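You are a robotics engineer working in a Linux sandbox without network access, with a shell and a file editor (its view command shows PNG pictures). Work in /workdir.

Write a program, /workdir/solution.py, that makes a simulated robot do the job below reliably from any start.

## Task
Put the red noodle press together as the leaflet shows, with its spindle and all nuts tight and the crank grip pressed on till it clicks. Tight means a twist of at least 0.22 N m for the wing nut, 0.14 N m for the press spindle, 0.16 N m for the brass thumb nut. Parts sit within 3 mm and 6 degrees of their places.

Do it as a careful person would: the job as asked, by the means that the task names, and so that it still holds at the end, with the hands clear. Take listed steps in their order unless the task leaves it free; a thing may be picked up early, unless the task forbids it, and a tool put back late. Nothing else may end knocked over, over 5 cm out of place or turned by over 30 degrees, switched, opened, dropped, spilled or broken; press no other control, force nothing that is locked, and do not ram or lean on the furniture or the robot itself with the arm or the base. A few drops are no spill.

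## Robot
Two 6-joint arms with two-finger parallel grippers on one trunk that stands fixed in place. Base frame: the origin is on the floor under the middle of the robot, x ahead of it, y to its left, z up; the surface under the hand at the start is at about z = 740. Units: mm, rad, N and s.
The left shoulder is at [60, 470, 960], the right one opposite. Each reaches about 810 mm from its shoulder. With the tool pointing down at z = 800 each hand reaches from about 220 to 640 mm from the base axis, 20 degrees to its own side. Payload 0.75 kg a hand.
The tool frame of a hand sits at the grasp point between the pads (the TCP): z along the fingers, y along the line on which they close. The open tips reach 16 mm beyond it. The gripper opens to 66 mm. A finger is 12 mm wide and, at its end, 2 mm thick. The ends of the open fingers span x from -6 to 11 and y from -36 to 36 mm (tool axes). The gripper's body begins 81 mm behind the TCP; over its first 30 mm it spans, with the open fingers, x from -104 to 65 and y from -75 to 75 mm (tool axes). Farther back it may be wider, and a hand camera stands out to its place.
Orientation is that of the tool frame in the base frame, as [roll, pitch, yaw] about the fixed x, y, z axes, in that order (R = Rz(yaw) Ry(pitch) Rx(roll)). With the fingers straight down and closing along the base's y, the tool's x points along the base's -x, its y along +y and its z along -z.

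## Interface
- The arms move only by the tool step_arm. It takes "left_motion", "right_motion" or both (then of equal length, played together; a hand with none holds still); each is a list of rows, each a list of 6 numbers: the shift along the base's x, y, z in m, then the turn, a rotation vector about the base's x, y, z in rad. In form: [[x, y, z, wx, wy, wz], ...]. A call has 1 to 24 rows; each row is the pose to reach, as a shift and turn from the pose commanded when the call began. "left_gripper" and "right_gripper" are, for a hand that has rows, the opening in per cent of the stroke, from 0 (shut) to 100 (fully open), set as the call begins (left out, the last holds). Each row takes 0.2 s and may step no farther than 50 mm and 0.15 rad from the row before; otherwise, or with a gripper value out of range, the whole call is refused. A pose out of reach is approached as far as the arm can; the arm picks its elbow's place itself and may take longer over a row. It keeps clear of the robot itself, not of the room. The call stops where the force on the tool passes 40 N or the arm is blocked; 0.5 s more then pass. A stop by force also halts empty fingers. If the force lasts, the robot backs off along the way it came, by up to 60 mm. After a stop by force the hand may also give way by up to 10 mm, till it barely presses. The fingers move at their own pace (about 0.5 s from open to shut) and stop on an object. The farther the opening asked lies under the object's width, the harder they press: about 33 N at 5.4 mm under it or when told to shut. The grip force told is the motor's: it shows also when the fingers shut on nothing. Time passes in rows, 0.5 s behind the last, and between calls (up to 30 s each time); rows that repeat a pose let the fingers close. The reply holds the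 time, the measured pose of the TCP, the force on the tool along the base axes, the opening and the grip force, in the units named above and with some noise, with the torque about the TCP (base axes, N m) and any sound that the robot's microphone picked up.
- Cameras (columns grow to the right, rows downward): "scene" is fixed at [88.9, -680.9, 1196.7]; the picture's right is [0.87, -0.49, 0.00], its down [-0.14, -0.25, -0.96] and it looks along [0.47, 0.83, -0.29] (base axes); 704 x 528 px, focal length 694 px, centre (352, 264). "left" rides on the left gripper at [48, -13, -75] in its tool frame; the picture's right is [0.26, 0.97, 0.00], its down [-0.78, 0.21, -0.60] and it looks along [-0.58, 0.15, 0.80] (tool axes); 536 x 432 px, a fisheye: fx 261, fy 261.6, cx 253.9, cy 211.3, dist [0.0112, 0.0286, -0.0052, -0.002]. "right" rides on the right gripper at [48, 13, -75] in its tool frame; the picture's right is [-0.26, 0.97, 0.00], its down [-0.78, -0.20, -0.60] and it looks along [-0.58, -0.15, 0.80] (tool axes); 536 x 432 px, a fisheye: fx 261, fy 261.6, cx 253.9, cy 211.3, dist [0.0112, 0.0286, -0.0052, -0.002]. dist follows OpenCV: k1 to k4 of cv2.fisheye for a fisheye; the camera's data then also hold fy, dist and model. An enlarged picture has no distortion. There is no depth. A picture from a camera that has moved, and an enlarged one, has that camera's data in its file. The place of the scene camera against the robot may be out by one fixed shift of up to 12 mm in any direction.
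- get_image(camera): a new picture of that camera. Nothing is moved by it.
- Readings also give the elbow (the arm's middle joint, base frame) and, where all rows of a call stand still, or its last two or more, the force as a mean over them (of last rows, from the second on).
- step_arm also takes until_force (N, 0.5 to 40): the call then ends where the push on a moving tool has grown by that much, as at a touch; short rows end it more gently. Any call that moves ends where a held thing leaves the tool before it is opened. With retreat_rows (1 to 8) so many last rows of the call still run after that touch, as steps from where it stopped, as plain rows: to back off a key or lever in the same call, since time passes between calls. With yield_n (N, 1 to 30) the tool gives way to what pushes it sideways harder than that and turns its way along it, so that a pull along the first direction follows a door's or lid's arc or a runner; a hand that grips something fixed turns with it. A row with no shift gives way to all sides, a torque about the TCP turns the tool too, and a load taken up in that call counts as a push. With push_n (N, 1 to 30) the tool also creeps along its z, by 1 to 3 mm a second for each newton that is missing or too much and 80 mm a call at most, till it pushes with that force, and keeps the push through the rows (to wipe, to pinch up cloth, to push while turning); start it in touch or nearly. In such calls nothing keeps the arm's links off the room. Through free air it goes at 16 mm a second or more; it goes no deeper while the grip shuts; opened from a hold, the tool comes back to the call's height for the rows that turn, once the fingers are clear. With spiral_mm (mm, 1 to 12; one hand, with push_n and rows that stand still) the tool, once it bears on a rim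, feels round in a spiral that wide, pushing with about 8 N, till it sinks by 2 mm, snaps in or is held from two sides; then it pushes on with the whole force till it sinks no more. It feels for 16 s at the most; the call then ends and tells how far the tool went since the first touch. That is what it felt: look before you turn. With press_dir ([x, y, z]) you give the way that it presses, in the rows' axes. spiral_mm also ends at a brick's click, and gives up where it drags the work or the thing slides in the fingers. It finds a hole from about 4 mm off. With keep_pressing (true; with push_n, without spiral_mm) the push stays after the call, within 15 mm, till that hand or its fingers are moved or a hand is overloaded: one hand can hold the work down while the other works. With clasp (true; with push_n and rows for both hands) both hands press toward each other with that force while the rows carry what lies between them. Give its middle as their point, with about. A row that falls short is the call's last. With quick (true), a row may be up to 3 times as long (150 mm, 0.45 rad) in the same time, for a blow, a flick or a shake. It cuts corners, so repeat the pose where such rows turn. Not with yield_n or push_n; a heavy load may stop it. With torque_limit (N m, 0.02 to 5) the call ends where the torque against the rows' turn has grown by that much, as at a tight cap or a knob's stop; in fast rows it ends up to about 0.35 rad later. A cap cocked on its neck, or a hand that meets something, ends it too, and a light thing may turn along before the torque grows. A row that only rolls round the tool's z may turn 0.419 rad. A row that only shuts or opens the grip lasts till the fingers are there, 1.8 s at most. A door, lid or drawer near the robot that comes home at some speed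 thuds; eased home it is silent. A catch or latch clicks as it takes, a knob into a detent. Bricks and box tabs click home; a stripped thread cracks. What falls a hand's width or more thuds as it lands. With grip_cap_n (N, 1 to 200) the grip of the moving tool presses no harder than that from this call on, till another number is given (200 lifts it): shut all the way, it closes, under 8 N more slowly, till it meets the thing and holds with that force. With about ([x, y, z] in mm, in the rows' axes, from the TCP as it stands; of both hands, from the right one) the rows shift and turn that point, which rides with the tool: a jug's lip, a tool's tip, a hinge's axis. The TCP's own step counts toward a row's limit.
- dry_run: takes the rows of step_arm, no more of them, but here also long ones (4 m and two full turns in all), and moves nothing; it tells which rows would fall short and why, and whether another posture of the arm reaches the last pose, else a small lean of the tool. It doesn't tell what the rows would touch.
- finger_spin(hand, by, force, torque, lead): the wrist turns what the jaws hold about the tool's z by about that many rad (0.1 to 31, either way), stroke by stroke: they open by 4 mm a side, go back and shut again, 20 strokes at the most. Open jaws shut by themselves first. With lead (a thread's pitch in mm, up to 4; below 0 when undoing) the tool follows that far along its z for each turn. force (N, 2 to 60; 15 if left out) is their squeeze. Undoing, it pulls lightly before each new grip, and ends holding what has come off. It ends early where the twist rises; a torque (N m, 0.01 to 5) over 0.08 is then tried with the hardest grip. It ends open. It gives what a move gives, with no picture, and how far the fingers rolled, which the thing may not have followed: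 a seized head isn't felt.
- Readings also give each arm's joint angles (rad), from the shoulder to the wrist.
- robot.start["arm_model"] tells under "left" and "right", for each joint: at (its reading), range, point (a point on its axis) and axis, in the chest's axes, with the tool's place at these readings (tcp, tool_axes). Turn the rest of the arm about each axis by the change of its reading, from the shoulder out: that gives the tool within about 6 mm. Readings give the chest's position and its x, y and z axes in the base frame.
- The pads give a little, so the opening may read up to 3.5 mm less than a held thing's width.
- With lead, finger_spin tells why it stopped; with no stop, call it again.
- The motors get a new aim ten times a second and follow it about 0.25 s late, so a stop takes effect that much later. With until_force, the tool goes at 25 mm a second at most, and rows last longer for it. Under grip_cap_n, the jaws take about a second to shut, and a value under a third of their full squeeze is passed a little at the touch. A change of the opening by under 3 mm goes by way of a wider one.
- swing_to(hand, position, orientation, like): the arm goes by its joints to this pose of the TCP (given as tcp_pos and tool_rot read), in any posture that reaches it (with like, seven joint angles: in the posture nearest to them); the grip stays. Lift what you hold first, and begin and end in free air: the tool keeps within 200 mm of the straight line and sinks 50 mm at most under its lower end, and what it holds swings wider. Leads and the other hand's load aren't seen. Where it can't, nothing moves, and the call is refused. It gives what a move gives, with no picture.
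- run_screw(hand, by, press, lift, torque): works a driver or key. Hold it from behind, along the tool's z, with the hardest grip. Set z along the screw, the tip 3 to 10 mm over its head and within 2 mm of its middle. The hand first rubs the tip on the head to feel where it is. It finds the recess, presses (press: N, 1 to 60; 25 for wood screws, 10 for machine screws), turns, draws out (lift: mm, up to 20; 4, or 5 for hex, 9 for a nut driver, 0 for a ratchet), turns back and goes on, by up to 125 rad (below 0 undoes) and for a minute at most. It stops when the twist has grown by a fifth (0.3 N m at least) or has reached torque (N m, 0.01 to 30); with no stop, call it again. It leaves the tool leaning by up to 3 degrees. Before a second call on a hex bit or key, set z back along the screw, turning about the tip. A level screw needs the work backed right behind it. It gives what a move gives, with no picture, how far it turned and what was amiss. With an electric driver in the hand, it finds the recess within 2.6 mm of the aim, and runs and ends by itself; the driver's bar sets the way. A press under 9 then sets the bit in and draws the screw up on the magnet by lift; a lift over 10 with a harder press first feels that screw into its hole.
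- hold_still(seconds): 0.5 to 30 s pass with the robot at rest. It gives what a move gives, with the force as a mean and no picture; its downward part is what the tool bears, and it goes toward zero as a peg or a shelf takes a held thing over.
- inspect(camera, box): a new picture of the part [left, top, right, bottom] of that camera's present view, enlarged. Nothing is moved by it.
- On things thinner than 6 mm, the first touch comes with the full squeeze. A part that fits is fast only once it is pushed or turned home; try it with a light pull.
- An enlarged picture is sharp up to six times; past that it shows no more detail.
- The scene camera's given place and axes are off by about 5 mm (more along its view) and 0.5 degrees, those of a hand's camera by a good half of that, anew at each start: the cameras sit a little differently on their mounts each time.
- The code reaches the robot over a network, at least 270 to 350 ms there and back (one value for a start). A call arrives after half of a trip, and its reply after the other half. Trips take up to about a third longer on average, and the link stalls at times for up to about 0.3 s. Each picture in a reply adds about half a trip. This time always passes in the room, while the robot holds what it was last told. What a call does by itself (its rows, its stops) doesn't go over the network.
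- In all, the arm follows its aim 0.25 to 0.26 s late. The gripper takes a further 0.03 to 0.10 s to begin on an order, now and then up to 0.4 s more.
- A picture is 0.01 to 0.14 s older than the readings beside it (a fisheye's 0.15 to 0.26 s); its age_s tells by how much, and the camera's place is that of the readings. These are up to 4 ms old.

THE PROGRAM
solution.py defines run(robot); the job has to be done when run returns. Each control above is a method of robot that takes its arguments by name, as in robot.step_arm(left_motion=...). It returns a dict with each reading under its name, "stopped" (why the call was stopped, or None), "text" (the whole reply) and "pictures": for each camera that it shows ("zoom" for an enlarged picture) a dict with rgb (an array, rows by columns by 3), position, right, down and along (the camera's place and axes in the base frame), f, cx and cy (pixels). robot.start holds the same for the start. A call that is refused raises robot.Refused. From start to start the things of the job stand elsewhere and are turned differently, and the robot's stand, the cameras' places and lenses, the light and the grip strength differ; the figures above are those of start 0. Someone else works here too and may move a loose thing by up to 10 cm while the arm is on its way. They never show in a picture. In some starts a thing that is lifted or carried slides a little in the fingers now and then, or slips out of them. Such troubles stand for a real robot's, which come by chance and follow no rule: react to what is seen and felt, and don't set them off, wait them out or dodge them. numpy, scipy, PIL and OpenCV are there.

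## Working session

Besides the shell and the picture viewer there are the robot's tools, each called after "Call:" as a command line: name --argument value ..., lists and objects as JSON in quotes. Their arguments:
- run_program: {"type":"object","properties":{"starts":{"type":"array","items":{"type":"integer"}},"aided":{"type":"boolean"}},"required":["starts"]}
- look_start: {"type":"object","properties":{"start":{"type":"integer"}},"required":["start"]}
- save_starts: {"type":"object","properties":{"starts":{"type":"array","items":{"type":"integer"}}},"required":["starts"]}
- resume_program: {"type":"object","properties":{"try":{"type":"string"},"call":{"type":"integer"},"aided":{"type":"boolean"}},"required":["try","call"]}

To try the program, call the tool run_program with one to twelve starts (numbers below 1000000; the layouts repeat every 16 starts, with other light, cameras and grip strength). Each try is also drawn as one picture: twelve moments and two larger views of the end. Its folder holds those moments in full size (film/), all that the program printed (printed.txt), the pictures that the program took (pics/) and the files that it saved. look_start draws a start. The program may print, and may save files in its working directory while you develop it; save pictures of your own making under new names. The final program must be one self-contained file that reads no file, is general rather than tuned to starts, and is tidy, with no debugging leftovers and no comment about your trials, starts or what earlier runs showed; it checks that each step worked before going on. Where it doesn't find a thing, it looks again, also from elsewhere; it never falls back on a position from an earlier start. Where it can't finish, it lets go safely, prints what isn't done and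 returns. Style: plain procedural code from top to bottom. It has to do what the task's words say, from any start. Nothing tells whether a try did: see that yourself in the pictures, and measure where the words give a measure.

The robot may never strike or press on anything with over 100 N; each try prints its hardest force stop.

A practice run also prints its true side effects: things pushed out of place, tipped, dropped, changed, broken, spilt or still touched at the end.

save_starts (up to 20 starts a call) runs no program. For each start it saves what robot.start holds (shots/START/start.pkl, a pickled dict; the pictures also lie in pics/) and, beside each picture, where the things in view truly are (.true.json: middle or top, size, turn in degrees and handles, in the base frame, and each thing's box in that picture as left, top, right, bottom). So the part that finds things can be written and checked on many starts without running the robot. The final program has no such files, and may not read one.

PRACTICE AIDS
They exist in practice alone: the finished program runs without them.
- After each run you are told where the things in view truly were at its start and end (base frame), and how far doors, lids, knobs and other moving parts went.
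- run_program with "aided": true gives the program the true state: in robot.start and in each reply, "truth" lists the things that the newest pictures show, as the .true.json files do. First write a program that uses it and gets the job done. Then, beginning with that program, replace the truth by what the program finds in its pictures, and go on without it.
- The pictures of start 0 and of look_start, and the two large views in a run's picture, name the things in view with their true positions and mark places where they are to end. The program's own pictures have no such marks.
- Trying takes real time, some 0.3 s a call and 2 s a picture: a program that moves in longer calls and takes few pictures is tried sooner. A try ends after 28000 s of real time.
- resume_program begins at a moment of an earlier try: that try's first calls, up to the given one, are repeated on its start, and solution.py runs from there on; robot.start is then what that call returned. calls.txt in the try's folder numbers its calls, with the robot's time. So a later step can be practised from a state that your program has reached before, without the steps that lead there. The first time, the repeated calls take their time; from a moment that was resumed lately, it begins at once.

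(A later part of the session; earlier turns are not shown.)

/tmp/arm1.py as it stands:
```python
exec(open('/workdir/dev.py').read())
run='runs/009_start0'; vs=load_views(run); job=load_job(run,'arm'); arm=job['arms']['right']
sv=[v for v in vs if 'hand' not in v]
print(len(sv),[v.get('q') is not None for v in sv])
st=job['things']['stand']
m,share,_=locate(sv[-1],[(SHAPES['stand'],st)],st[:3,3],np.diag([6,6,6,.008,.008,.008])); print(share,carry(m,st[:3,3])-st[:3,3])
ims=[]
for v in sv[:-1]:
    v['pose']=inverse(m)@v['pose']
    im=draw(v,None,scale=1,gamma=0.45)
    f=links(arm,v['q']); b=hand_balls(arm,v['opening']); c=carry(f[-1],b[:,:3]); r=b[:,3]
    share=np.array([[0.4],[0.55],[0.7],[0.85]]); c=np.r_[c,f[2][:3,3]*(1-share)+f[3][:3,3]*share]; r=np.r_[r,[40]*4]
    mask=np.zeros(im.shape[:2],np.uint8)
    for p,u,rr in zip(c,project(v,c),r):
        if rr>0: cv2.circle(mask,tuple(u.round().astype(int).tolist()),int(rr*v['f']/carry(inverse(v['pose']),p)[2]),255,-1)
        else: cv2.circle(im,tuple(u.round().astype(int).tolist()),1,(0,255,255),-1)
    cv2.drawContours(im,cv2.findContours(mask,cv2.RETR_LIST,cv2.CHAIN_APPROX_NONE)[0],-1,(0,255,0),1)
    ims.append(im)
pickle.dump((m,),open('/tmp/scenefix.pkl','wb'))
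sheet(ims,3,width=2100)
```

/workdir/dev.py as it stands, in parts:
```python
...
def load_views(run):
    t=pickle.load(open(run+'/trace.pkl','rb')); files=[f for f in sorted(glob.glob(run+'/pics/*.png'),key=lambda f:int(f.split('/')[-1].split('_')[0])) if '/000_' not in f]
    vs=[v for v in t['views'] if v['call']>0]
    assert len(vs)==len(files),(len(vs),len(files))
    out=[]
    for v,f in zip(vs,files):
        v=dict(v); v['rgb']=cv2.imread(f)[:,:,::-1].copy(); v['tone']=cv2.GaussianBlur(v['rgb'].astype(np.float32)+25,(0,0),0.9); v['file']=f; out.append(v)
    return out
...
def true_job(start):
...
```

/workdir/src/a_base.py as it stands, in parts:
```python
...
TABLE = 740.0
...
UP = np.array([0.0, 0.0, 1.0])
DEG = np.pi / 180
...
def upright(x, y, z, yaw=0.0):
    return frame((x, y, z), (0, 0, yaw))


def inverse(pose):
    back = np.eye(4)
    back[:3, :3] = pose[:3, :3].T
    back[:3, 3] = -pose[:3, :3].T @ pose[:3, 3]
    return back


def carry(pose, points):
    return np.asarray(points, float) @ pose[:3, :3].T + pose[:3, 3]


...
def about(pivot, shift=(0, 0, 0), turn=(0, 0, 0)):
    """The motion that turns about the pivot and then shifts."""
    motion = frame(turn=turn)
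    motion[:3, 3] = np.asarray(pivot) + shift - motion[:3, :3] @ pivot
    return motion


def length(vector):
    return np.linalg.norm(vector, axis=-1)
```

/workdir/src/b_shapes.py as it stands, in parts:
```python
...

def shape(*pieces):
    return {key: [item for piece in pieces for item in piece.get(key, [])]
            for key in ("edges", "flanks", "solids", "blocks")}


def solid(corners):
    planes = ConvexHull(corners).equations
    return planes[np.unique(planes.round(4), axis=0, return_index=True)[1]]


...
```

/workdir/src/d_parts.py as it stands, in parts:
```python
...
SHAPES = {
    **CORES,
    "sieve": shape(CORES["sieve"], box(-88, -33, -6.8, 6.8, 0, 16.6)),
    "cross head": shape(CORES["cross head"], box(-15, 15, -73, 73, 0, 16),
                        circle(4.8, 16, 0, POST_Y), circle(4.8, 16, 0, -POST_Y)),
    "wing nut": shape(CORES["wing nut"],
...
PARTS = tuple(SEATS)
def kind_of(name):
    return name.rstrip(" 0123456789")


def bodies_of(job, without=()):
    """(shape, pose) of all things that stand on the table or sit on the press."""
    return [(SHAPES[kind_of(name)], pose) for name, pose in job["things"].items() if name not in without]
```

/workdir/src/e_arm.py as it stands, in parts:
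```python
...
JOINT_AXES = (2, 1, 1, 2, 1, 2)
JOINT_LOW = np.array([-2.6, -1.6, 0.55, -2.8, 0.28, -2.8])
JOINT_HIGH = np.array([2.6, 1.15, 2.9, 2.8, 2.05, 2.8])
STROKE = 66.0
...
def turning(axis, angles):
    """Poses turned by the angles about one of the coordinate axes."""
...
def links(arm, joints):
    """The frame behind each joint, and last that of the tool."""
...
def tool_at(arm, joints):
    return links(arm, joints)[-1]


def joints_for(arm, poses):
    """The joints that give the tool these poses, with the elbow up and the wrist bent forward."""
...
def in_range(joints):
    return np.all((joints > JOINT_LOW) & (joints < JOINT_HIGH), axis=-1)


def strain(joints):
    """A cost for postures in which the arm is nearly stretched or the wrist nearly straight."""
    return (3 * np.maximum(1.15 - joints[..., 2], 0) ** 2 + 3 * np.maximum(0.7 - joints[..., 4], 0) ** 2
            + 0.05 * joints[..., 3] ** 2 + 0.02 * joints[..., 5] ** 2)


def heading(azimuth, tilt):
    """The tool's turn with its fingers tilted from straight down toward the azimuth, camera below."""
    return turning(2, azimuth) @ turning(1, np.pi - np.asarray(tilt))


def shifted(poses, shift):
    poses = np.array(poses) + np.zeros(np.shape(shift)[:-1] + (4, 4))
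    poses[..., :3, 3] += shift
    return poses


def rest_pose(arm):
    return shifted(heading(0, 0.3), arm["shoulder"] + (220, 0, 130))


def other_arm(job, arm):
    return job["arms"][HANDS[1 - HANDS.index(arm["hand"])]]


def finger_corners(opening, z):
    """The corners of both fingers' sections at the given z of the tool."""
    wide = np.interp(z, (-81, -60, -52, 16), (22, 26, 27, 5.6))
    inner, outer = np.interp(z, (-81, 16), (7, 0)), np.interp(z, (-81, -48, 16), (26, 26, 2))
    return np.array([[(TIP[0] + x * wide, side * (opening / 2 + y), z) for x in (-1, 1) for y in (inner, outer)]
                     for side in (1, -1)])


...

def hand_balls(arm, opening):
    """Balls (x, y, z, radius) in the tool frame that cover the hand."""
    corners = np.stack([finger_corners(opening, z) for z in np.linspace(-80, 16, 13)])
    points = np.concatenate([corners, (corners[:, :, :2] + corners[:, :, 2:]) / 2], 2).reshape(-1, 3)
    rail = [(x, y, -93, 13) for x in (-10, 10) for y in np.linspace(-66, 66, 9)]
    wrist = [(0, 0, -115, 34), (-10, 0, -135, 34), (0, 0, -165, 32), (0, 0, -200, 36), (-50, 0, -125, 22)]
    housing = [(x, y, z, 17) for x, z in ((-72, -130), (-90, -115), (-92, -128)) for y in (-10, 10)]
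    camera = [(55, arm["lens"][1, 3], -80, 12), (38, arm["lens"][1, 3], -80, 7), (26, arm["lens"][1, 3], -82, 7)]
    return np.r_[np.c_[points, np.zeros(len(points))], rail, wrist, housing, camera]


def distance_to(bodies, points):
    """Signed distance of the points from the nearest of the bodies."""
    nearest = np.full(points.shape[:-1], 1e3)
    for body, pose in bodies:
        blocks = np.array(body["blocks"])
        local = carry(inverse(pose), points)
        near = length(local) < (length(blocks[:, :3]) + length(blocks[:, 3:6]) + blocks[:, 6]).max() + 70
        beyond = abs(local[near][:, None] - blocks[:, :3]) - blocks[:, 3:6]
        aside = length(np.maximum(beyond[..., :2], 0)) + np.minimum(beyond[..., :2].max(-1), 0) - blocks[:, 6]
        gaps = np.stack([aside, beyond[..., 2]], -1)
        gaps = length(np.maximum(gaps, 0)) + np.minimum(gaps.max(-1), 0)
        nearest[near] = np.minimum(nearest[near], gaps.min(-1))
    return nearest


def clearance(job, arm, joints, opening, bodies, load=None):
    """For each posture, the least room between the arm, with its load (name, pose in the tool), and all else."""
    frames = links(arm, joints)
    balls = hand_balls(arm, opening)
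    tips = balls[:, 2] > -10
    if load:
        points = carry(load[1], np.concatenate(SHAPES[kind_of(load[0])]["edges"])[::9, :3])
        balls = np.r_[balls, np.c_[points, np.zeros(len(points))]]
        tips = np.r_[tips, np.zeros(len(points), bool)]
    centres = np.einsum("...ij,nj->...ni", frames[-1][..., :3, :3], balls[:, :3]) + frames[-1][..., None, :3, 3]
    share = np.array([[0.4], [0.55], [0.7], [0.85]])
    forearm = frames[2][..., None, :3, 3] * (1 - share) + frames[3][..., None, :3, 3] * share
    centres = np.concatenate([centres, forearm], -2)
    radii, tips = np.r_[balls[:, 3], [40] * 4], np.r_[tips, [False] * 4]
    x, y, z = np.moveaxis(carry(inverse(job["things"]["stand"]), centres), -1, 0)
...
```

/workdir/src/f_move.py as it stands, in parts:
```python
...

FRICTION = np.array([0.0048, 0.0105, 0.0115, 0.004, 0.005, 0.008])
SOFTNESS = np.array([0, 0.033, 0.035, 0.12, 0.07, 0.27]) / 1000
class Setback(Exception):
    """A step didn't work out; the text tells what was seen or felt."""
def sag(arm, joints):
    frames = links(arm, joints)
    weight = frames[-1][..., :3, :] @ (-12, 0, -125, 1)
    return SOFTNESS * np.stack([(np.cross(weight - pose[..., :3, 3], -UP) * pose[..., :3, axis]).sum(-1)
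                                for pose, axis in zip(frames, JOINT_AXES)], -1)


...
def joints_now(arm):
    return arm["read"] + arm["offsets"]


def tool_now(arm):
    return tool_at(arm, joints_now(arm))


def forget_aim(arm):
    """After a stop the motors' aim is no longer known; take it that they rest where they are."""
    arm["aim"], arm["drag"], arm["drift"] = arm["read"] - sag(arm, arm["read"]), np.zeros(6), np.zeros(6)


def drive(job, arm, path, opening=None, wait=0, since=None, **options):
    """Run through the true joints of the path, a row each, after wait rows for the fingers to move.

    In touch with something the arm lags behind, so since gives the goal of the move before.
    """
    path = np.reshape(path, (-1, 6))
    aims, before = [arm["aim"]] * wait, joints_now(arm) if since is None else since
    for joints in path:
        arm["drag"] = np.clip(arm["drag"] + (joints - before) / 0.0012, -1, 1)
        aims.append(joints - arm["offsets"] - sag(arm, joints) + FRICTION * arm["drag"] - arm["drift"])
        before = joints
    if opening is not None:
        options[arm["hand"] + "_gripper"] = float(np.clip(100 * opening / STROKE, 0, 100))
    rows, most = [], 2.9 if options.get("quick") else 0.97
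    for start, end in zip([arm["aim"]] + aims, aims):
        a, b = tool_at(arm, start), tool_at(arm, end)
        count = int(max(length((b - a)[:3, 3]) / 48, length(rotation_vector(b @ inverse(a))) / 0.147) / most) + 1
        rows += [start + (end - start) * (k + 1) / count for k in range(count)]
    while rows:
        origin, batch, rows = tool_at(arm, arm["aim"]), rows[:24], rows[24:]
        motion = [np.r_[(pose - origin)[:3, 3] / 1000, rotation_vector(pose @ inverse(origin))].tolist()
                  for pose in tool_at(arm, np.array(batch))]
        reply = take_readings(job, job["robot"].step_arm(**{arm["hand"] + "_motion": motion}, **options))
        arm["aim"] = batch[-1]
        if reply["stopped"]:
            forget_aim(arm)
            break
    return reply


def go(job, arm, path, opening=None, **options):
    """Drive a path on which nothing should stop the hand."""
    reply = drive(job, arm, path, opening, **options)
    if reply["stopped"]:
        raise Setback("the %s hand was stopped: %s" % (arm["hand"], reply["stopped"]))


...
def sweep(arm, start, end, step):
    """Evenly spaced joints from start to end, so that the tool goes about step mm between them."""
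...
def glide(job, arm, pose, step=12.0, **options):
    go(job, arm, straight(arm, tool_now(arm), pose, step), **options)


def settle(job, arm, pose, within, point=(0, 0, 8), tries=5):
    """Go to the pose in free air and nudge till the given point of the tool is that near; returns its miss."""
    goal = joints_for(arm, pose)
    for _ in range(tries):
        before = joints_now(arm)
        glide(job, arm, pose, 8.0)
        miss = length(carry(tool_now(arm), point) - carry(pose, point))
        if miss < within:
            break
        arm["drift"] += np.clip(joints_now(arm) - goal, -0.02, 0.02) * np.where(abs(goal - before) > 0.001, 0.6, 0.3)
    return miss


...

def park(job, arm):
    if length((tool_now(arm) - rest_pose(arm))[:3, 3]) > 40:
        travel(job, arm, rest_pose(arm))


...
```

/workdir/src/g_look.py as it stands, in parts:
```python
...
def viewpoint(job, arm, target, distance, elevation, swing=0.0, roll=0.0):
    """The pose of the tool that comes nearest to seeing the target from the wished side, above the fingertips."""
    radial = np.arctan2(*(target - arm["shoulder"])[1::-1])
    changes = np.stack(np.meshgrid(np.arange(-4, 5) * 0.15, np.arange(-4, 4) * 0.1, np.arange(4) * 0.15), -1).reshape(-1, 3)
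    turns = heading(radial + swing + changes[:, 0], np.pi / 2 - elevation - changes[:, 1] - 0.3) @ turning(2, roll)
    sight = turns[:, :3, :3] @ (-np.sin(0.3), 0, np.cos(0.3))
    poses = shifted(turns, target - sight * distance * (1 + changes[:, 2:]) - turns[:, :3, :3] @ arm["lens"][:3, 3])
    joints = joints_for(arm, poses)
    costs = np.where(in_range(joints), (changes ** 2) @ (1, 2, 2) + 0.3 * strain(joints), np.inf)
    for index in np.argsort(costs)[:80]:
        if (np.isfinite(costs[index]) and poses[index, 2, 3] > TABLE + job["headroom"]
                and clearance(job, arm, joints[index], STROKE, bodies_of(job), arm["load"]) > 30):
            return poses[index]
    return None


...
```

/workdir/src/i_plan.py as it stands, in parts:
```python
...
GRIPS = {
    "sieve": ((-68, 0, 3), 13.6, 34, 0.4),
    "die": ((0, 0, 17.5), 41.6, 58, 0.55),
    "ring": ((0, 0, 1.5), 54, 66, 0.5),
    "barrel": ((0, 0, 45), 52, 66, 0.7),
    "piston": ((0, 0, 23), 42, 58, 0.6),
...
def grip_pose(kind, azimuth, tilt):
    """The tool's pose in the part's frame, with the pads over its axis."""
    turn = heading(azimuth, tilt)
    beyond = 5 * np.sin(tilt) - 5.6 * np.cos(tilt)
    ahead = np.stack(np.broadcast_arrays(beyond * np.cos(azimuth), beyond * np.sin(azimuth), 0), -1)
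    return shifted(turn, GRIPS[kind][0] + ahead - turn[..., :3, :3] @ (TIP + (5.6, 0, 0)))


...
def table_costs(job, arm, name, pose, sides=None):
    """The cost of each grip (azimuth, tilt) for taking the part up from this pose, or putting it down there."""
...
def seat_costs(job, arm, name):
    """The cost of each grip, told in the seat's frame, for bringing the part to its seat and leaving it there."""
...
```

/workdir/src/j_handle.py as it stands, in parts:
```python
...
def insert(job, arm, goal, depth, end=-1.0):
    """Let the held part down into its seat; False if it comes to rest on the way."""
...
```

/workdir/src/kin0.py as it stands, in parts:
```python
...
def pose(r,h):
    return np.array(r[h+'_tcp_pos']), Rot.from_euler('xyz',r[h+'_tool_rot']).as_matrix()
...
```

View /tmp/a.png

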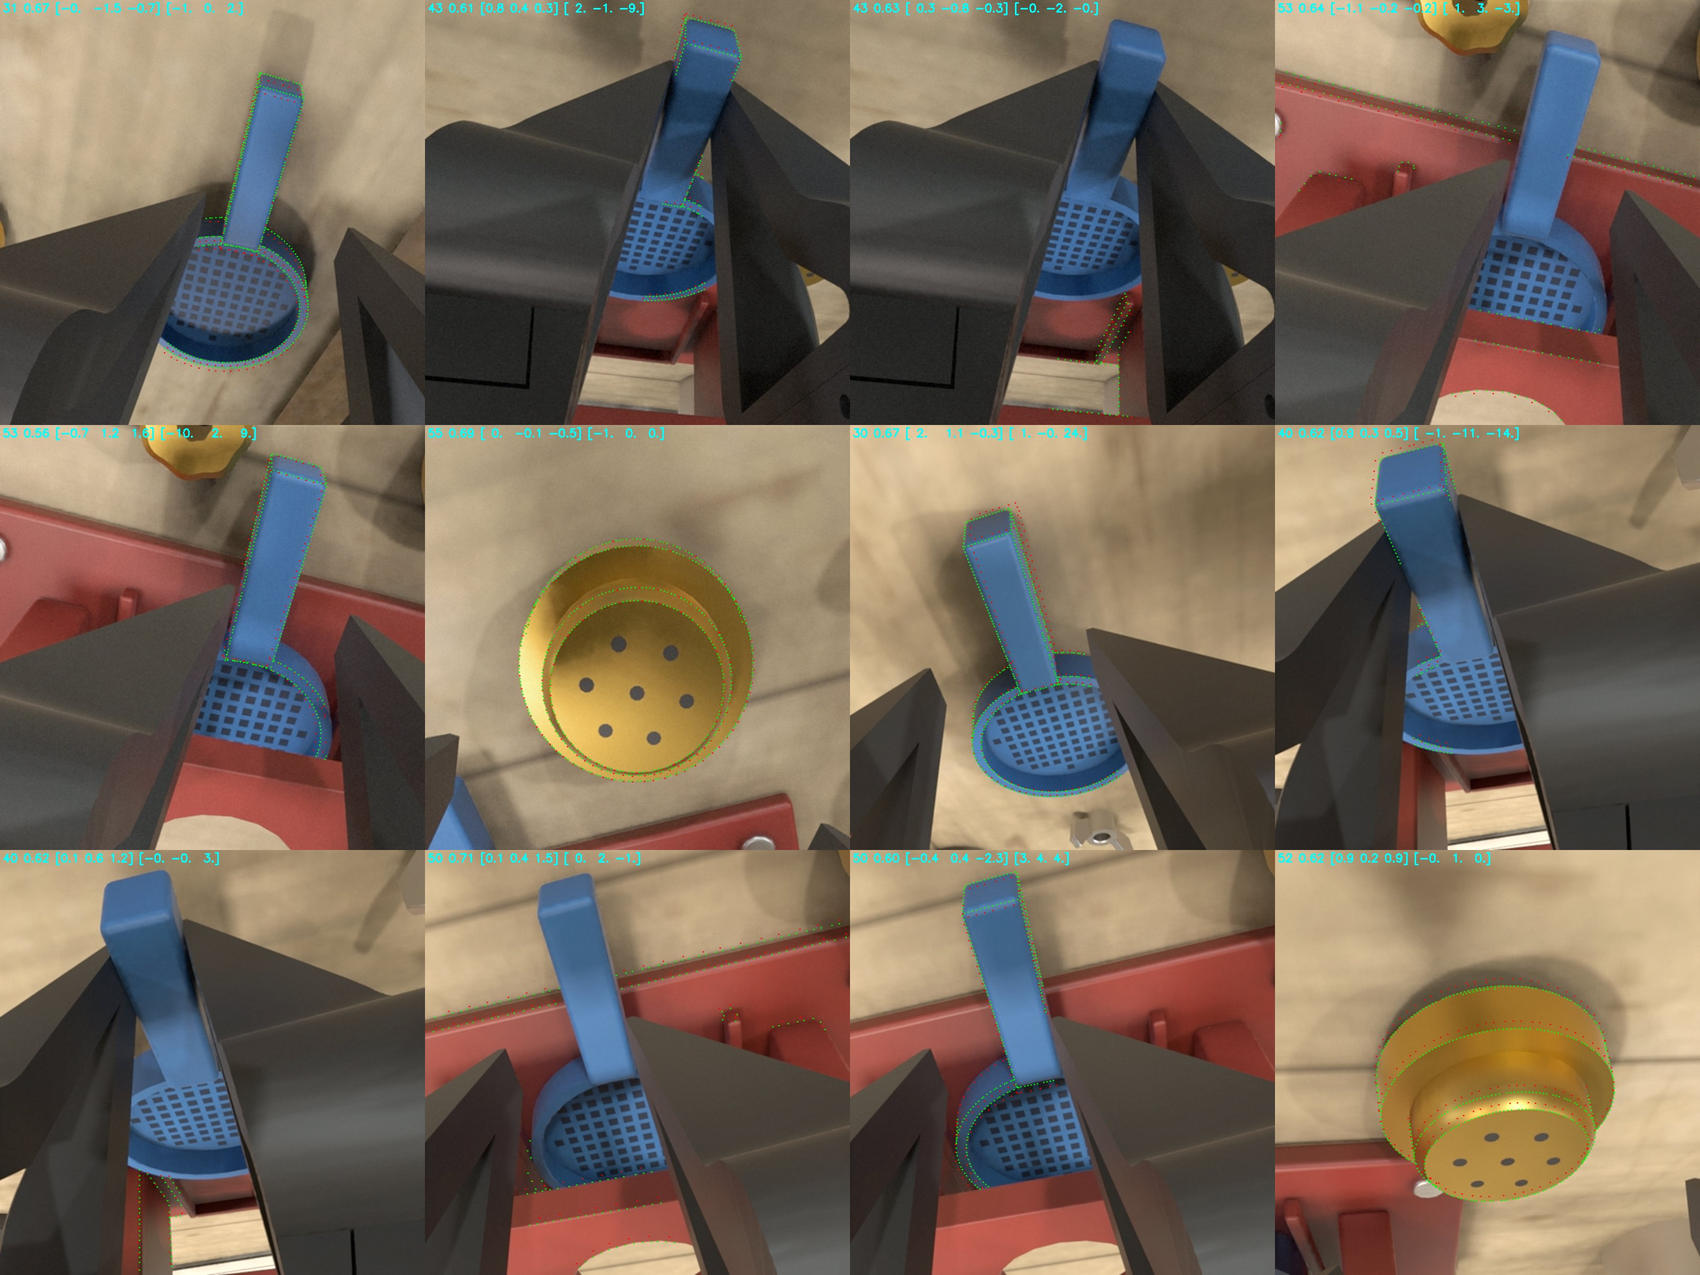

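```bash
cd /workdir; python3 - <<'E'
s=open('dev.py').read()
s=s.replace("vs=[v for v in t['views'] if v['call']>0]","vs=[v for v in t['views'] if v['call']>0 and not (abs(v['f']-694)<25 and 'hand' not in v and v['cx']==352)]")
open('dev.py','w').write(s)
E
OMP_NUM_THREADS=1 python3 /tmp/arm1.py
```

```text
7 [True, True, True, True, True, True, True]
0.6613188317059708 [5.42 4.19 6.82]
```

View /tmp/a.png

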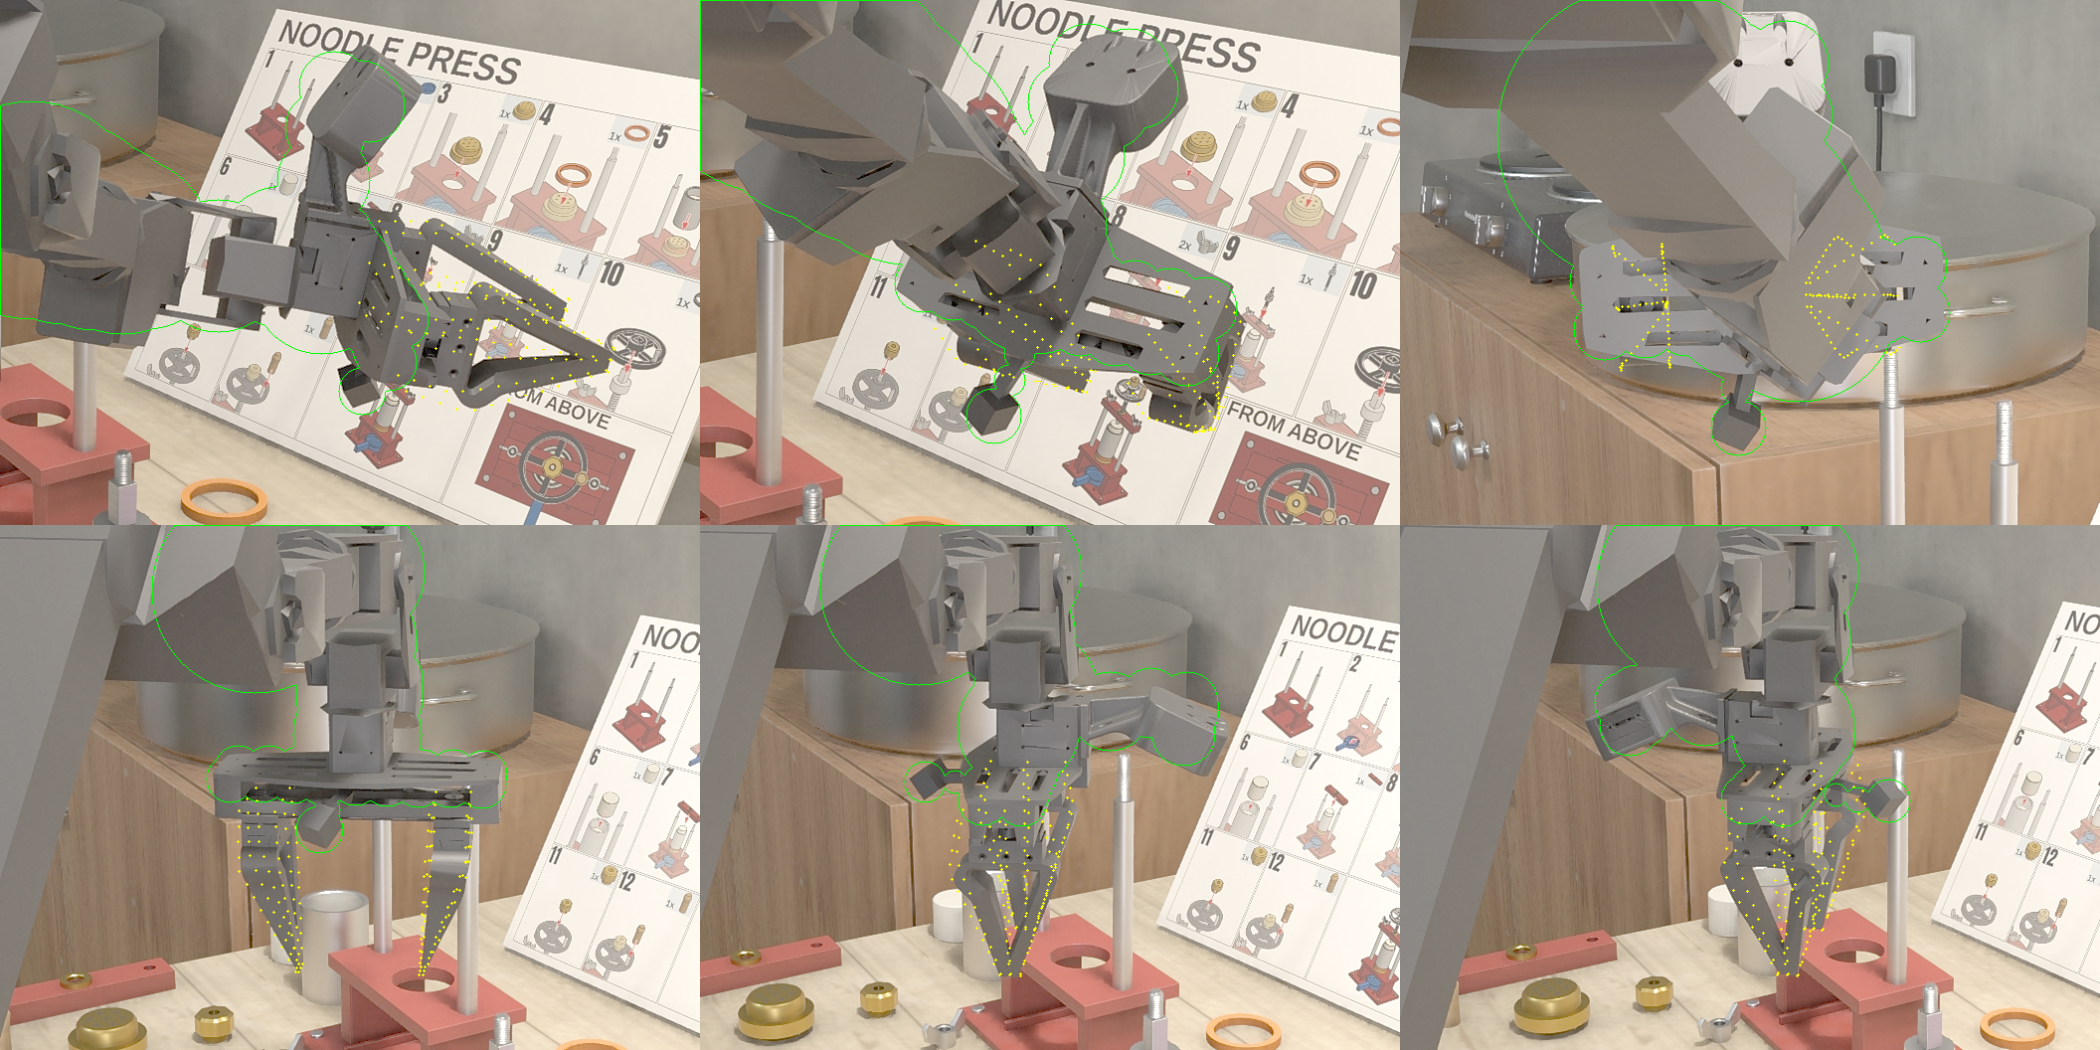

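```bash
cd /workdir
ls -l --time-style=full-iso runs/010_start12 devsrc/m3.py | awk '{print $7,$9}'
cat > /tmp/hard.py <<'E'
exec(open('/workdir/dev.py').read())
rows=[]
for s in range(16):
    job=true_job(s); st=job['things']['stand']
    print(s,st[:2,3].round(),[(n,(p-st)[:2,3].round().astype(int).tolist()) for n,p in job['things'].items() if n in PARTS and (p-st)[0,3]>55 and abs((p-st)[1,3])<125])
E
OMP_NUM_THREADS=1 python3 /tmp/hard.py
```

```text
06:16:51.569929909 devsrc/m3.py
 
 
 
00:00:00.000000000 calls.txt
06:19:15.252430898 film
00:00:00.000000000 film.png
06:19:06.827440810 log.txt
06:17:57.314574106 pics
06:19:06.827440810 printed.txt
06:17:56.735207639 solution.py
06:19:06.829023072 trace.pkl
0 [512.  77.] [('ring', [110, -43])]
1 [512. -23.] [('piston', [110, 76])]
2 [512.  77.] [('wing nut 2', [130, -37]), ('thumb nut', [82, 109])]
3 [512. -23.] [('piston', [110, 41]), ('wing nut 1', [122, -48])]
4 [562.  27.] [('die', [80, 116])]
5 [512.  77.] [('ring', [128, 66]), ('thumb nut', [122, 1])]
6 [512.  77.] [('piston', [90, 117]), ('crank grip', [94, -58])]
7 [512.  77.] [('thumb nut', [100, -9])]
8 [512. 177.] [('wing nut 1', [84, -12])]
9 [512. 177.] [('ring', [90, 18])]
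10 [512.  77.] [('ring', [120, 2])]
11 [512.  77.] [('piston', [116, 66]), ('thumb nut', [108, -72])]
12 [462. 227.] [('ring', [96, -60]), ('barrel', [108, 85])]
13 [512.  77.] [('piston', [110, 31])]
14 [512.  27.] [('piston', [88, 119])]
15 [512. 177.] [('barrel', [110, 0])]
```

```bash
cd /workdir; cat > /tmp/hard2.py <<'E'
exec(open('/workdir/dev.py').read())
JOINT_LOW[:]=[-2.6,-1.7,0.4,-2.9,0.15,-2.9]; JOINT_HIGH[:]=[2.6,1.16,3.0,2.9,2.1,2.9]
cases=[(0,'ring'),(2,'wing nut 2'),(3,'piston'),(3,'wing nut 1'),(5,'ring'),(5,'thumb nut'),(6,'crank grip'),(7,'thumb nut'),(8,'wing nut 1'),(9,'ring'),(10,'ring'),(11,'thumb nut'),(11,'piston'),(13,'piston'),(15,'barrel'),(4,'die')]
for s,name in cases:
    job=true_job(s); kind=kind_of(name); pose=upright(*job['things'][name][:3,3]); txt=''
    bodies=[b for b in bodies_of(job,[name])]
    for roll in (0,25,-25,180):
        best=(-99,)
        for arm in job['arms'].values():
            az,ti=np.meshgrid(np.arange(-100,101,5)*DEG,np.arange(10,61,5)*DEG); az,ti=az.ravel(),ti.ravel()
            g=pose@grip_pose(kind,az,ti); g=shifted(g@turning(2,roll*DEG),UP*(abs(roll)==25)*0.21*GRIPS[kind][1]); q=joints_for(arm,g); ok=in_range(q)
            if not ok.any(): continue
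            c=clearance(job,arm,q[ok],min(GRIPS[kind][1]+10,66),bodies); i=np.argmax(np.minimum(c,9)-strain(q[ok]))
            if c[i]>best[0]: best=(c[i],arm['hand'][0],az[ok][i]/DEG,ti[ok][i]/DEG,q[ok][i],(c>4).sum())
        txt+=' | r%d '%roll+('none' if len(best)==1 else '%.0f %s az%.0f t%.0f n%d'%(best[:4]+best[5:]))+(' '+str(best[4][1:5].round(2)) if roll==0 and len(best)>1 else '')
    print(s,name,txt)
E
OMP_NUM_THREADS=1 python3 /tmp/hard2.py
```

```text
0 ring  | r0 -8 l az-25 t45 n0 [1.15 0.87 0.52 0.41] | r25 -9 l az-30 t40 n0 | r-25 -2 l az-60 t50 n0 | r180 -15 l az-60 t55 n0
2 wing nut 2  | r0 -15 l az-45 t55 n0 [ 1.15  0.96 -1.13  0.18] | r25 -8 l az-50 t60 n0 | r-25 -1 l az-50 t55 n0 | r180 -19 l az-45 t55 n0
3 piston  | r0 1 l az-60 t55 n0 [ 1.14  0.91 -1.13  0.43] | r25 3 l az-65 t55 n0 | r-25 7 l az-50 t45 n2 | r180 1 l az-60 t50 n0
3 wing nut 1  | r0 7 r az65 t55 n3 [1.16 0.95 1.25 0.57] | r25 9 r az60 t50 n15 | r-25 9 r az60 t50 n4 | r180 -0 r az60 t45 n0
5 ring  | r0 10 l az-60 t40 n37 [ 1.06  1.   -0.74  0.62] | r25 12 l az-50 t35 n51 | r-25 13 l az-50 t35 n53 | r180 13 l az-65 t45 n24
5 thumb nut  | r0 4 l az-55 t40 n2 [ 1.12  0.86 -0.53  0.58] | r25 0 l az-45 t35 n0 | r-25 7 l az-65 t50 n3 | r180 10 l az-50 t35 n4
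6 crank grip  | r0 -4 l az-65 t50 n0 [ 1.14  0.88 -0.95  0.53] | r25 -4 r az50 t55 n0 | r-25 -4 r az50 t55 n0 | r180 -11 l az-20 t45 n0
7 thumb nut  | r0 -2 l az-60 t40 n0 [ 1.08  0.94 -0.62  0.58] | r25 -2 l az-60 t35 n0 | r-25 -2 l az-75 t50 n0 | r180 -2 l az-55 t35 n0
8 wing nut 1  | r0 6 l az-95 t25 n5 [ 1.15  0.71 -0.45  1.18] | r25 5 l az-95 t25 n1 | r-25 7 l az-95 t45 n5 | r180 6 l az5 t15 n3
9 ring  | r0 -1 l az-95 t20 n0 [ 1.14  0.72 -0.36  1.21] | r25 3 l az25 t20 n0 | r-25 -1 l az-100 t30 n0 | r180 -1 l az20 t20 n0
10 ring  | r0 -1 l az-45 t35 n0 [ 1.13  0.82 -0.22  0.61] | r25 -2 l az-55 t35 n0 | r-25 4 l az-70 t50 n0 | r180 -1 l az-50 t35 n0
11 thumb nut  | r0 -26 l az-30 t60 n0 [1.16 0.99 1.78 0.2 ] | r25 -17 l az-35 t50 n0 | r-25 -11 l az-35 t50 n0 | r180 -26 l az-30 t60 n0
11 piston  | r0 11 l az-55 t35 n55 [ 0.98  1.06 -0.52  0.63] | r25 17 l az-55 t35 n53 | r-25 17 l az-55 t35 n62 | r180 10 l az-55 t35 n35
13 piston  | r0 10 l az-75 t55 n18 [ 1.1   1.   -1.2   0.79] | r25 10 l az-70 t45 n17 | r-25 10 l az-60 t40 n39 | r180 11 l az-75 t55 n19
15 barrel  | r0 9 l az-60 t35 n82 [ 0.88  1.16 -0.61  0.69] | r25 13 l az5 t30 n99 | r-25 9 l az-50 t30 n116 | r180 13 l az-65 t35 n75
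4 die  | r0 9 l az-35 t30 n8 [ 1.03  0.93 -0.1   0.66] | r25 9 l az-30 t25 n14 | r-25 10 l az-10 t30 n19 | r180 12 l az-40 t25 n8
```

```bash
cd /workdir; cat > /tmp/hard3.py <<'E'
exec(open('/workdir/dev.py').read())
JOINT_LOW[:]=[-2.6,-1.7,0.35,-3,0.12,-3]; JOINT_HIGH[:]=[2.6,1.18,3.0,3,2.1,3]
cases=[(0,'ring'),(2,'wing nut 2'),(3,'piston'),(3,'wing nut 1'),(5,'thumb nut'),(6,'crank grip'),(7,'thumb nut'),(8,'wing nut 1'),(9,'ring'),(10,'ring'),(11,'thumb nut')]
def parts_of_hand(arm,op):
    corners=np.stack([finger_corners(op,z) for z in np.linspace(-80,16,17)])
    P={'finger':np.c_[np.concatenate([corners,(corners[:,:,:2]+corners[:,:,2:])/2],2).reshape(-1,3),np.zeros(17*12)]}
    P['rail']=np.array([(x,y,z,4) for x in(-16,21) for y in np.linspace(-71,71,19) for z in(-85,-100)]+[(2,y,z,4) for y in(-71,71) for z in(-85,-100)])
    P['body']=np.array([(x,0,z,20) for x in(-8,8) for z in(-118,-132)]+[(0,0,-160,30),(0,0,-180,32),(0,0,-200,36)])
    P['d405']=np.array([(x,y,z,17) for x,z in((-72,-130),(-90,-115),(-92,-128)) for y in(-10,10)]+[(-45,0,-128,18)])
    ly=arm['lens'][1,3]; P['cube']=np.array([(55,ly,-80,12),(38,ly,-80,7)])
    return P
for s,name in cases:
    job=true_job(s); kind=kind_of(name); pose=job['things'][name]; st=job['things']['stand']
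    out=[]
    for arm in job['arms'].values():
        az,ti,ro=[a.ravel()*DEG for a in np.meshgrid(np.arange(-105,106,5),np.arange(15,71,5),np.arange(-180,180,10))]
        T=heading(az,ti)@turning(2,ro); slant=abs(np.arcsin(T[:,2,1])); k=slant<22*DEG; T,az,ti,ro,slant=T[k],az[k],ti[k],ro[k],slant[k]
        c=T[:,:3,1]*(1,1,0); c/=length(c)[:,None]
        opts={'ring':[('wall',24*c+(0,0,5),16),('wall',-24*c+(0,0,5),16)],'wing nut':[('hub',0*c+(0,0,9),30)]+[('wing',0*c+pose[:3,:3]@(k*14,0,15),14) for k in(1,-1)],
          'thumb nut':[('top',0*c+(0,0,14),36)],'crank grip':[('top',0*c+(0,0,28),27)],'piston':[('top',0*c+(0,0,25),51)]}[kind]
        for tag,p,op in opts:
            g=shifted(T,pose[:3,3]+p-T[:,:3,:3]@(2.6,0,12)); q=joints_for(arm,g); ok=in_range(q)
            if tag=='wing': ok&=abs(c@pose[:3,1])>0.75
            if tag=='hub': ok&=abs(c@pose[:3,1])>0.85
            if not ok.any(): continue
            res={}
            for pn,b in parts_of_hand(arm,op).items():
                C=np.einsum('kij,nj->kni',g[ok][:,:3,:3],b[:,:3])+g[ok][:,None,:3,3]
                res[pn+'-stand']=(distance_to([(SHAPES['stand'],st)],C)-b[:,3]).min(1)
                res[pn+'-table']=(C[...,2]-TABLE-b[:,3]+6*(pn=='finger')).min(1)
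            R=np.array(list(res.values())); m=R.min(0); i=np.argmax(np.minimum(m,8)-8*np.maximum(q[ok][:,1]-1.1,0)-slant[ok])
            o=min((distance_to([(SHAPES[kind_of(n)],pp)],carry(g[ok][i],b[:,:3]))-b[:,3]).min() for n,pp in job['things'].items() if n not in('stand',name) for b in parts_of_hand(arm,op).values())
            out.append((m[i],'%s %s %.0f(%s) oth %.0f az%.0f t%.0f r%.0f q%s n%d'%(arm['hand'][0],tag,m[i],list(res)[R[:,i].argmin()],o,az[ok][i]/DEG,ti[ok][i]/DEG,ro[ok][i]/DEG,q[ok][i][[1,2,4]].round(2),(m>4).sum())))
    print(s,name,' | '.join(t for _,t in sorted(out,reverse=True)[:2]))
E
OMP_NUM_THREADS=1 python3 /tmp/hard3.py
```

```text
0 ring l wall 1(finger-table) oth 54 az-50 t45 r-30 q[1.14 0.9  0.41] n0 | l wall -6(rail-stand) oth 62 az-35 t45 r0 q[1.14 0.9  0.33] n0
2 wing nut 2 
3 piston l top 6(finger-stand) oth 40 az-45 t40 r150 q[1.17 0.73 0.55] n2
3 wing nut 1 r wing 12(finger-table) oth 31 az35 t45 r-160 q[1.1  0.96 0.3 ] n35 | r wing 12(finger-table) oth 16 az65 t45 r-160 q[1.09 0.97 0.59] n72
5 thumb nut l top 8(d405-stand) oth 8 az-55 t40 r160 q[1.11 0.9  0.56] n26
6 crank grip r top 8(finger-stand) oth 14 az60 t60 r0 q[1.17 0.9  0.36] n17 | l top -0(finger-stand) oth 64 az-30 t35 r150 q[1.16 0.7  0.69] n0
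7 thumb nut l top 2(finger-stand) oth 7 az-75 t40 r150 q[1.17 0.76 0.83] n0
8 wing nut 1 l wing 9(rail-stand) oth 22 az-85 t15 r-180 q[1.1  0.76 1.17] n387 | l hub 9(finger-stand) oth -7 az-95 t25 r-180 q[1.15 0.73 1.18] n36
9 ring l wall 6(finger-table) oth 19 az-60 t15 r0 q[1.1  0.79 1.05] n276 | l wall 6(finger-table) oth 19 az-60 t15 r-180 q[1.08 0.83 1.03] n289
10 ring l wall 4(finger-table) oth 18 az-45 t35 r-10 q[1.15 0.79 0.62] n0 | l wall 4(finger-table) oth 12 az-45 t35 r170 q[1.13 0.84 0.6 ] n0
11 thumb nut r top 3(rail-stand) oth 6 az45 t55 r10 q[1.17 0.9  0.14] n0 | l top -4(rail-stand) oth 42 az-30 t50 r0 q[1.17 0.84 0.31] n0
```

```bash
cd /workdir
python3 - <<'E'
import re
s=open('src/b_shapes.py').read()
s=s.replace('''def shape(*pieces):
    return {key: [item for piece in pieces for item in piece.get(key, [])]
            for key in ("edges", "flanks", "solids", "blocks")}
''','''def shape(*pieces):
    body = {key: [item for piece in pieces for item in piece.get(key, [])]
            for key in ("edges", "flanks", "solids", "blocks")}
    if body["blocks"]:
        blocks = np.array(body["blocks"])
        halves = blocks[:, 3:6] + blocks[:, 6:] * (1, 1, 0)
        body["bounds"] = np.array([(blocks[:, :3] - halves).min(0), (blocks[:, :3] + halves).max(0)])
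    return body
''')
open('src/b_shapes.py','w').write(s)
s=open('src/h_survey.py').read()
s=s.replace('''    blocks = np.array(body["blocks"])
    return UP * ((blocks[:, 2] - blocks[:, 5]).min() + (blocks[:, 2] + blocks[:, 5]).max()) / 2
''','''    return UP * body["bounds"].mean(0)
''')
open('src/h_survey.py','w').write(s)
s=open('src/e_arm.py').read()
i=s.index('def hand_balls')
s=s[:i]+'''def hand_balls(arm, opening):
    """Balls (x, y, z, radius) in the tool frame that cover the hand."""
    corners = np.stack([finger_corners(opening, z) for z in (16, 9, 2, -6, -14, -23, -32, -41, -50, -60, -70)])
    points = np.concatenate([corners.reshape(-1, 3), corners[:, :, 1::2].mean(2).reshape(-1, 3)])
    rail = [(x, y, -93, 13) for x in (-8, 13) for y in np.linspace(-66, 66, 9)]
    wrist = [(-8, 0, -120, 25), (8, 0, -120, 25), (0, 0, -145, 32), (0, 0, -172, 33), (0, 0, -200, 38), (-48, 0, -127, 20)]
    housing = [(x, y, z, 17) for x, z in ((-72, -130), (-90, -115), (-92, -128)) for y in (-10, 10)]
    camera = [(55, arm["lens"][1, 3], -80, 12), (38, arm["lens"][1, 3], -80, 7)]
    return np.r_[np.c_[points, np.zeros(len(points))], rail, wrist, housing, camera]


def distance_to(bodies, points, reach=90.0):
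    """Signed distance of the points from the nearest of the bodies, or the reach where none lies within it."""
    reach = reach + np.zeros(points.shape[:-1])
    nearest = reach.copy()
    for body, pose in bodies:
        middle, half = body["bounds"].mean(0), np.ptp(body["bounds"], axis=0) / 2
        beyond = abs(points - carry(pose, middle)) - abs(pose[:3, :3]) @ half
        near = np.maximum(np.maximum(beyond[..., 0], beyond[..., 1]), beyond[..., 2]) < reach
        if near.any():
            x, y, z, dx, dy, dz, radius = np.array(body["blocks"], np.float32).T[:, :, None]
            local = carry(inverse(pose), points[near]).astype(np.float32).T
            x, y, z = abs(local[0] - x) - dx, abs(local[1] - y) - dy, abs(local[2] - z) - dz
            aside = np.hypot(np.maximum(x, 0), np.maximum(y, 0)) + np.minimum(np.maximum(x, y), 0) - radius
            gaps = np.hypot(np.maximum(aside, 0), np.maximum(z, 0)) + np.minimum(np.maximum(aside, z), 0)
            nearest[near] = np.minimum(nearest[near], gaps.min(0))
    return nearest


def rim_of(kind, pose):
    return carry(pose, np.concatenate(SHAPES[kind]["edges"])[::7, :3])


def clearance(job, arm, joints, opening, bodies, load=None, enough=24.0):
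    """For each posture, the least room between the arm, with its load (name, pose in the tool), and all else."""
    frames = links(arm, joints)
    balls = hand_balls(arm, opening)
    if load:
        points = rim_of(kind_of(load[0]), load[1])
        balls = np.r_[balls, np.c_[points, np.zeros(len(points))]]
    centres = balls[:, :3] @ np.swapaxes(frames[-1][..., :3, :3], -1, -2) + frames[-1][..., None, :3, 3]
    share = np.array([[0.4], [0.55], [0.7], [0.85]])
    forearm = frames[2][..., None, :3, 3] * (1 - share) + frames[3][..., None, :3, 3] * share
    centres = np.concatenate([centres, forearm], -2)
    radii, tips = np.r_[balls[:, 3], [40] * 4], np.r_[balls[:, 2] > -10, [False] * 4]
    x, y, z = np.moveaxis(carry(inverse(job["things"]["stand"]), centres), -1, 0)
    # The fingertips may come near the table; the leaflet leans behind the stand and a cupboard stands beside it.
    surroundings = np.minimum.reduce([z + 8 * tips, 175 + 0.45 * z - x, np.maximum.reduce([370 - y, z - 260, -60 - x]),
                                      length(centres - carry(rest_pose(other_arm(job, arm)), (-20, 0, -90))) - 125])
    return (np.minimum(distance_to(bodies, centres, radii + enough), surroundings) - radii).min(-1)
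'''
s=s.replace("JOINT_LOW = np.array([-2.6, -1.6, 0.55, -2.8, 0.28, -2.8])","JOINT_LOW = np.array([-2.6, -1.6, 0.5, -2.85, 0.25, -2.85])")
s=s.replace("JOINT_HIGH = np.array([2.6, 1.15, 2.9, 2.8, 2.05, 2.8])","JOINT_HIGH = np.array([2.6, 1.16, 2.9, 2.85, 2.05, 2.85])")
open('src/e_arm.py','w').write(s)
s=open('src/g_look.py').read()
s=s.replace('bodies_of(job), arm["load"]) > 30','bodies_of(job), arm["load"], 32) > 30')
open('src/g_look.py','w').write(s)

s=open('src/f_move.py').read()
s=s.replace("FRICTION = np.array([0.0048, 0.0105, 0.0115, 0.004, 0.005, 0.008])","FRICTION = np.array([0.0053, 0.011, 0.009, 0.0025, 0.003, 0.004])")
s=s.replace("(joints - before) / 0.0012","(joints - before) / 0.0016")
s=s.replace('''        if reply["stopped"]:
            forget_aim(arm)
            break
    return reply
''','''        if reply["stopped"]:
            forget_aim(arm)
            return reply
    if since is None and len(path):
        surprise = arm["read"] - sag(arm, arm["read"]) - arm["aim"] + FRICTION * arm["drag"] - arm["drift"]
        arm["drift"] += surprise - 0.65 * np.clip(surprise, -0.01, 0.01)
    return reply
''')
i=s.index('def settle'); j=s.index('def park')
s=s[:i]+'''def settle(job, arm, pose, within, point=(0, 0, 8), tries=6):
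    """Go to the pose in free air and nudge till the given point of the tool is that near; returns its miss."""
    for attempt in range(tries):
        glide(job, arm, pose, 8.0)
        miss = length((carry(tool_now(arm), point) - carry(pose, point)) * (1, 1, 0.6))
        if miss < within + 0.1 * attempt:
            break
    return miss


def clear_chain(job, arm, stops, opening, verdicts):
    """The shortest chain of clear legs from the first of the stops to the second, or None."""
    bodies = bodies_of(job)
    room = clearance(job, arm, stops, opening, bodies, arm["load"])
    costs = length((stops[:, None] - stops) * (500, 450, 350, 120, 200, 100)) + 60
    costs[2:][room[2:] < 7] = 0
    for leg, clear in verdicts.items():
        costs[leg] *= clear
    for _ in range(150):
        way, previous = dijkstra(costs, indices=0, return_predecessors=True)
        if np.isinf(way[1]):
            break
        chain = [1]
        while chain[0]:
            chain.insert(0, previous[chain[0]])
        legs = [leg for leg in zip(chain, chain[1:]) if leg not in verdicts]
        if not legs:
            return stops[chain]
        for a, b in legs:
            path = sweep(arm, stops[a], stops[b], 10)
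            gone = 10 * np.arange(1, len(path) + 1)
            wanted = np.minimum(np.minimum(room[a] + 0.1 * gone, room[b] + 0.1 * (gone[-1] - gone)) - 2.5, 18)
            verdicts[a, b] = np.all(clearance(job, arm, path, opening, bodies, arm["load"]) > wanted)
            costs[a, b] *= verdicts[a, b]
    return None


def route(job, arm, goal, opening):
    """Waypoints in joints from here to the goal that keep clear of everything known."""
    stops = [joints_now(arm), goal]
    ends, poses = tool_at(arm, np.array(stops)), []
    for pose in ends:
        inward, back = (arm["shoulder"] - pose[:3, 3]) * (1, 1, 0), -pose[:3, 2] * (1, 1, 0)
        poses += [shifted(pose, shift) for shift in (
            40 * UP, 100 * UP - 30 * pose[:3, 2], 30 * UP - 90 * pose[:3, 2], 120 * back, (-70, 0, 0), (-120, 0, 30),
            (-170, 0, 90), 160 * UP + 0.1 * inward, 280 * UP + 0.25 * inward, 60 * UP + 0.25 * inward)]
    poses += [shifted(heading(0, 0.3), (x, y * arm["shoulder"][1], 1080)) for x in (220, 330) for y in (0.2, 0.7)]
    chance, verdicts = np.random.default_rng(0), {}
    for spread in (30, 50, 80, 120, 0):
        stops += [joints for joints in joints_for(arm, np.array(poses)) if in_range(joints)]
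        chain = clear_chain(job, arm, np.array(stops), opening, verdicts)
        if chain is not None:
            return chain
        poses = [about(pose[:3, 3], spread * chance.normal((-0.5, 0, 0.7), 0.8), spread * chance.normal(0, 0.003, 3)) @ pose
                 for pose in ends for _ in range(25)]
    raise Setback("there is no clear way for the hand")


def travel(job, arm, pose, opening=None):
    """Take the tool to the pose by a clear way, with the other arm out of it."""
    if length((pose - rest_pose(arm))[:3, 3]) > 1:
        park(job, other_arm(job, arm))
    stops = route(job, arm, joints_for(arm, pose), max(arm["opening"], opening or 0))
    path = np.concatenate([stops[:1]] + [sweep(arm, a, b, 24 if arm["load"] else 36) for a, b in zip(stops, stops[1:])])
    ending = path[-2] + np.array([[0.7], [0.95], [1]]) * (path[-1] - path[-2])
    go(job, arm, np.r_[path[1:-1], ending], opening)


'''+s[j:]
open('src/f_move.py','w').write(s)
E
cat > /tmp/t1.py <<'E'
exec(open('/workdir/dev.py').read())
job=true_job(12)
for name in ('die','sieve'):
    t=time.time(); c=[table_costs(job,a,name,job['things'][name]) for a in job['arms'].values()]; print(time.time()-t,[np.isfinite(x).sum() for x in c])
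    t=time.time(); c=[seat_costs(job,a,name) for a in job['arms'].values()]; print(time.time()-t,[np.isfinite(x).sum() for x in c])
E
sed -i '/^def rim_of/,+3d' src/j_handle.py; head -8 src/j_handle.py; OMP_NUM_THREADS=1 python3 /tmp/t1.py
```

```text
# ---------------------------------------------------------------- taking parts and putting them in place

def freedom_of(kind, pose, shift, lean, spin):
    """Rows of freedom for a part: shifts along the base axes, leans and, unless it is round, its spin."""
    rows = np.zeros((6, 6))
    rows[:3, :3], rows[3:, 3:] = np.diag(np.ones(3) * shift), (pose[:3, :3] * (lean, lean, spin * (kind in PERIODS))).T
    return rows[rows.any(1)]

0.10994315147399902 [np.int64(124), np.int64(0)]
0.1923074722290039 [np.int64(19), np.int64(0)]
0.00883173942565918 [np.int64(3), np.int64(1)]
0.1080942153930664 [np.int64(34), np.int64(0)]
```

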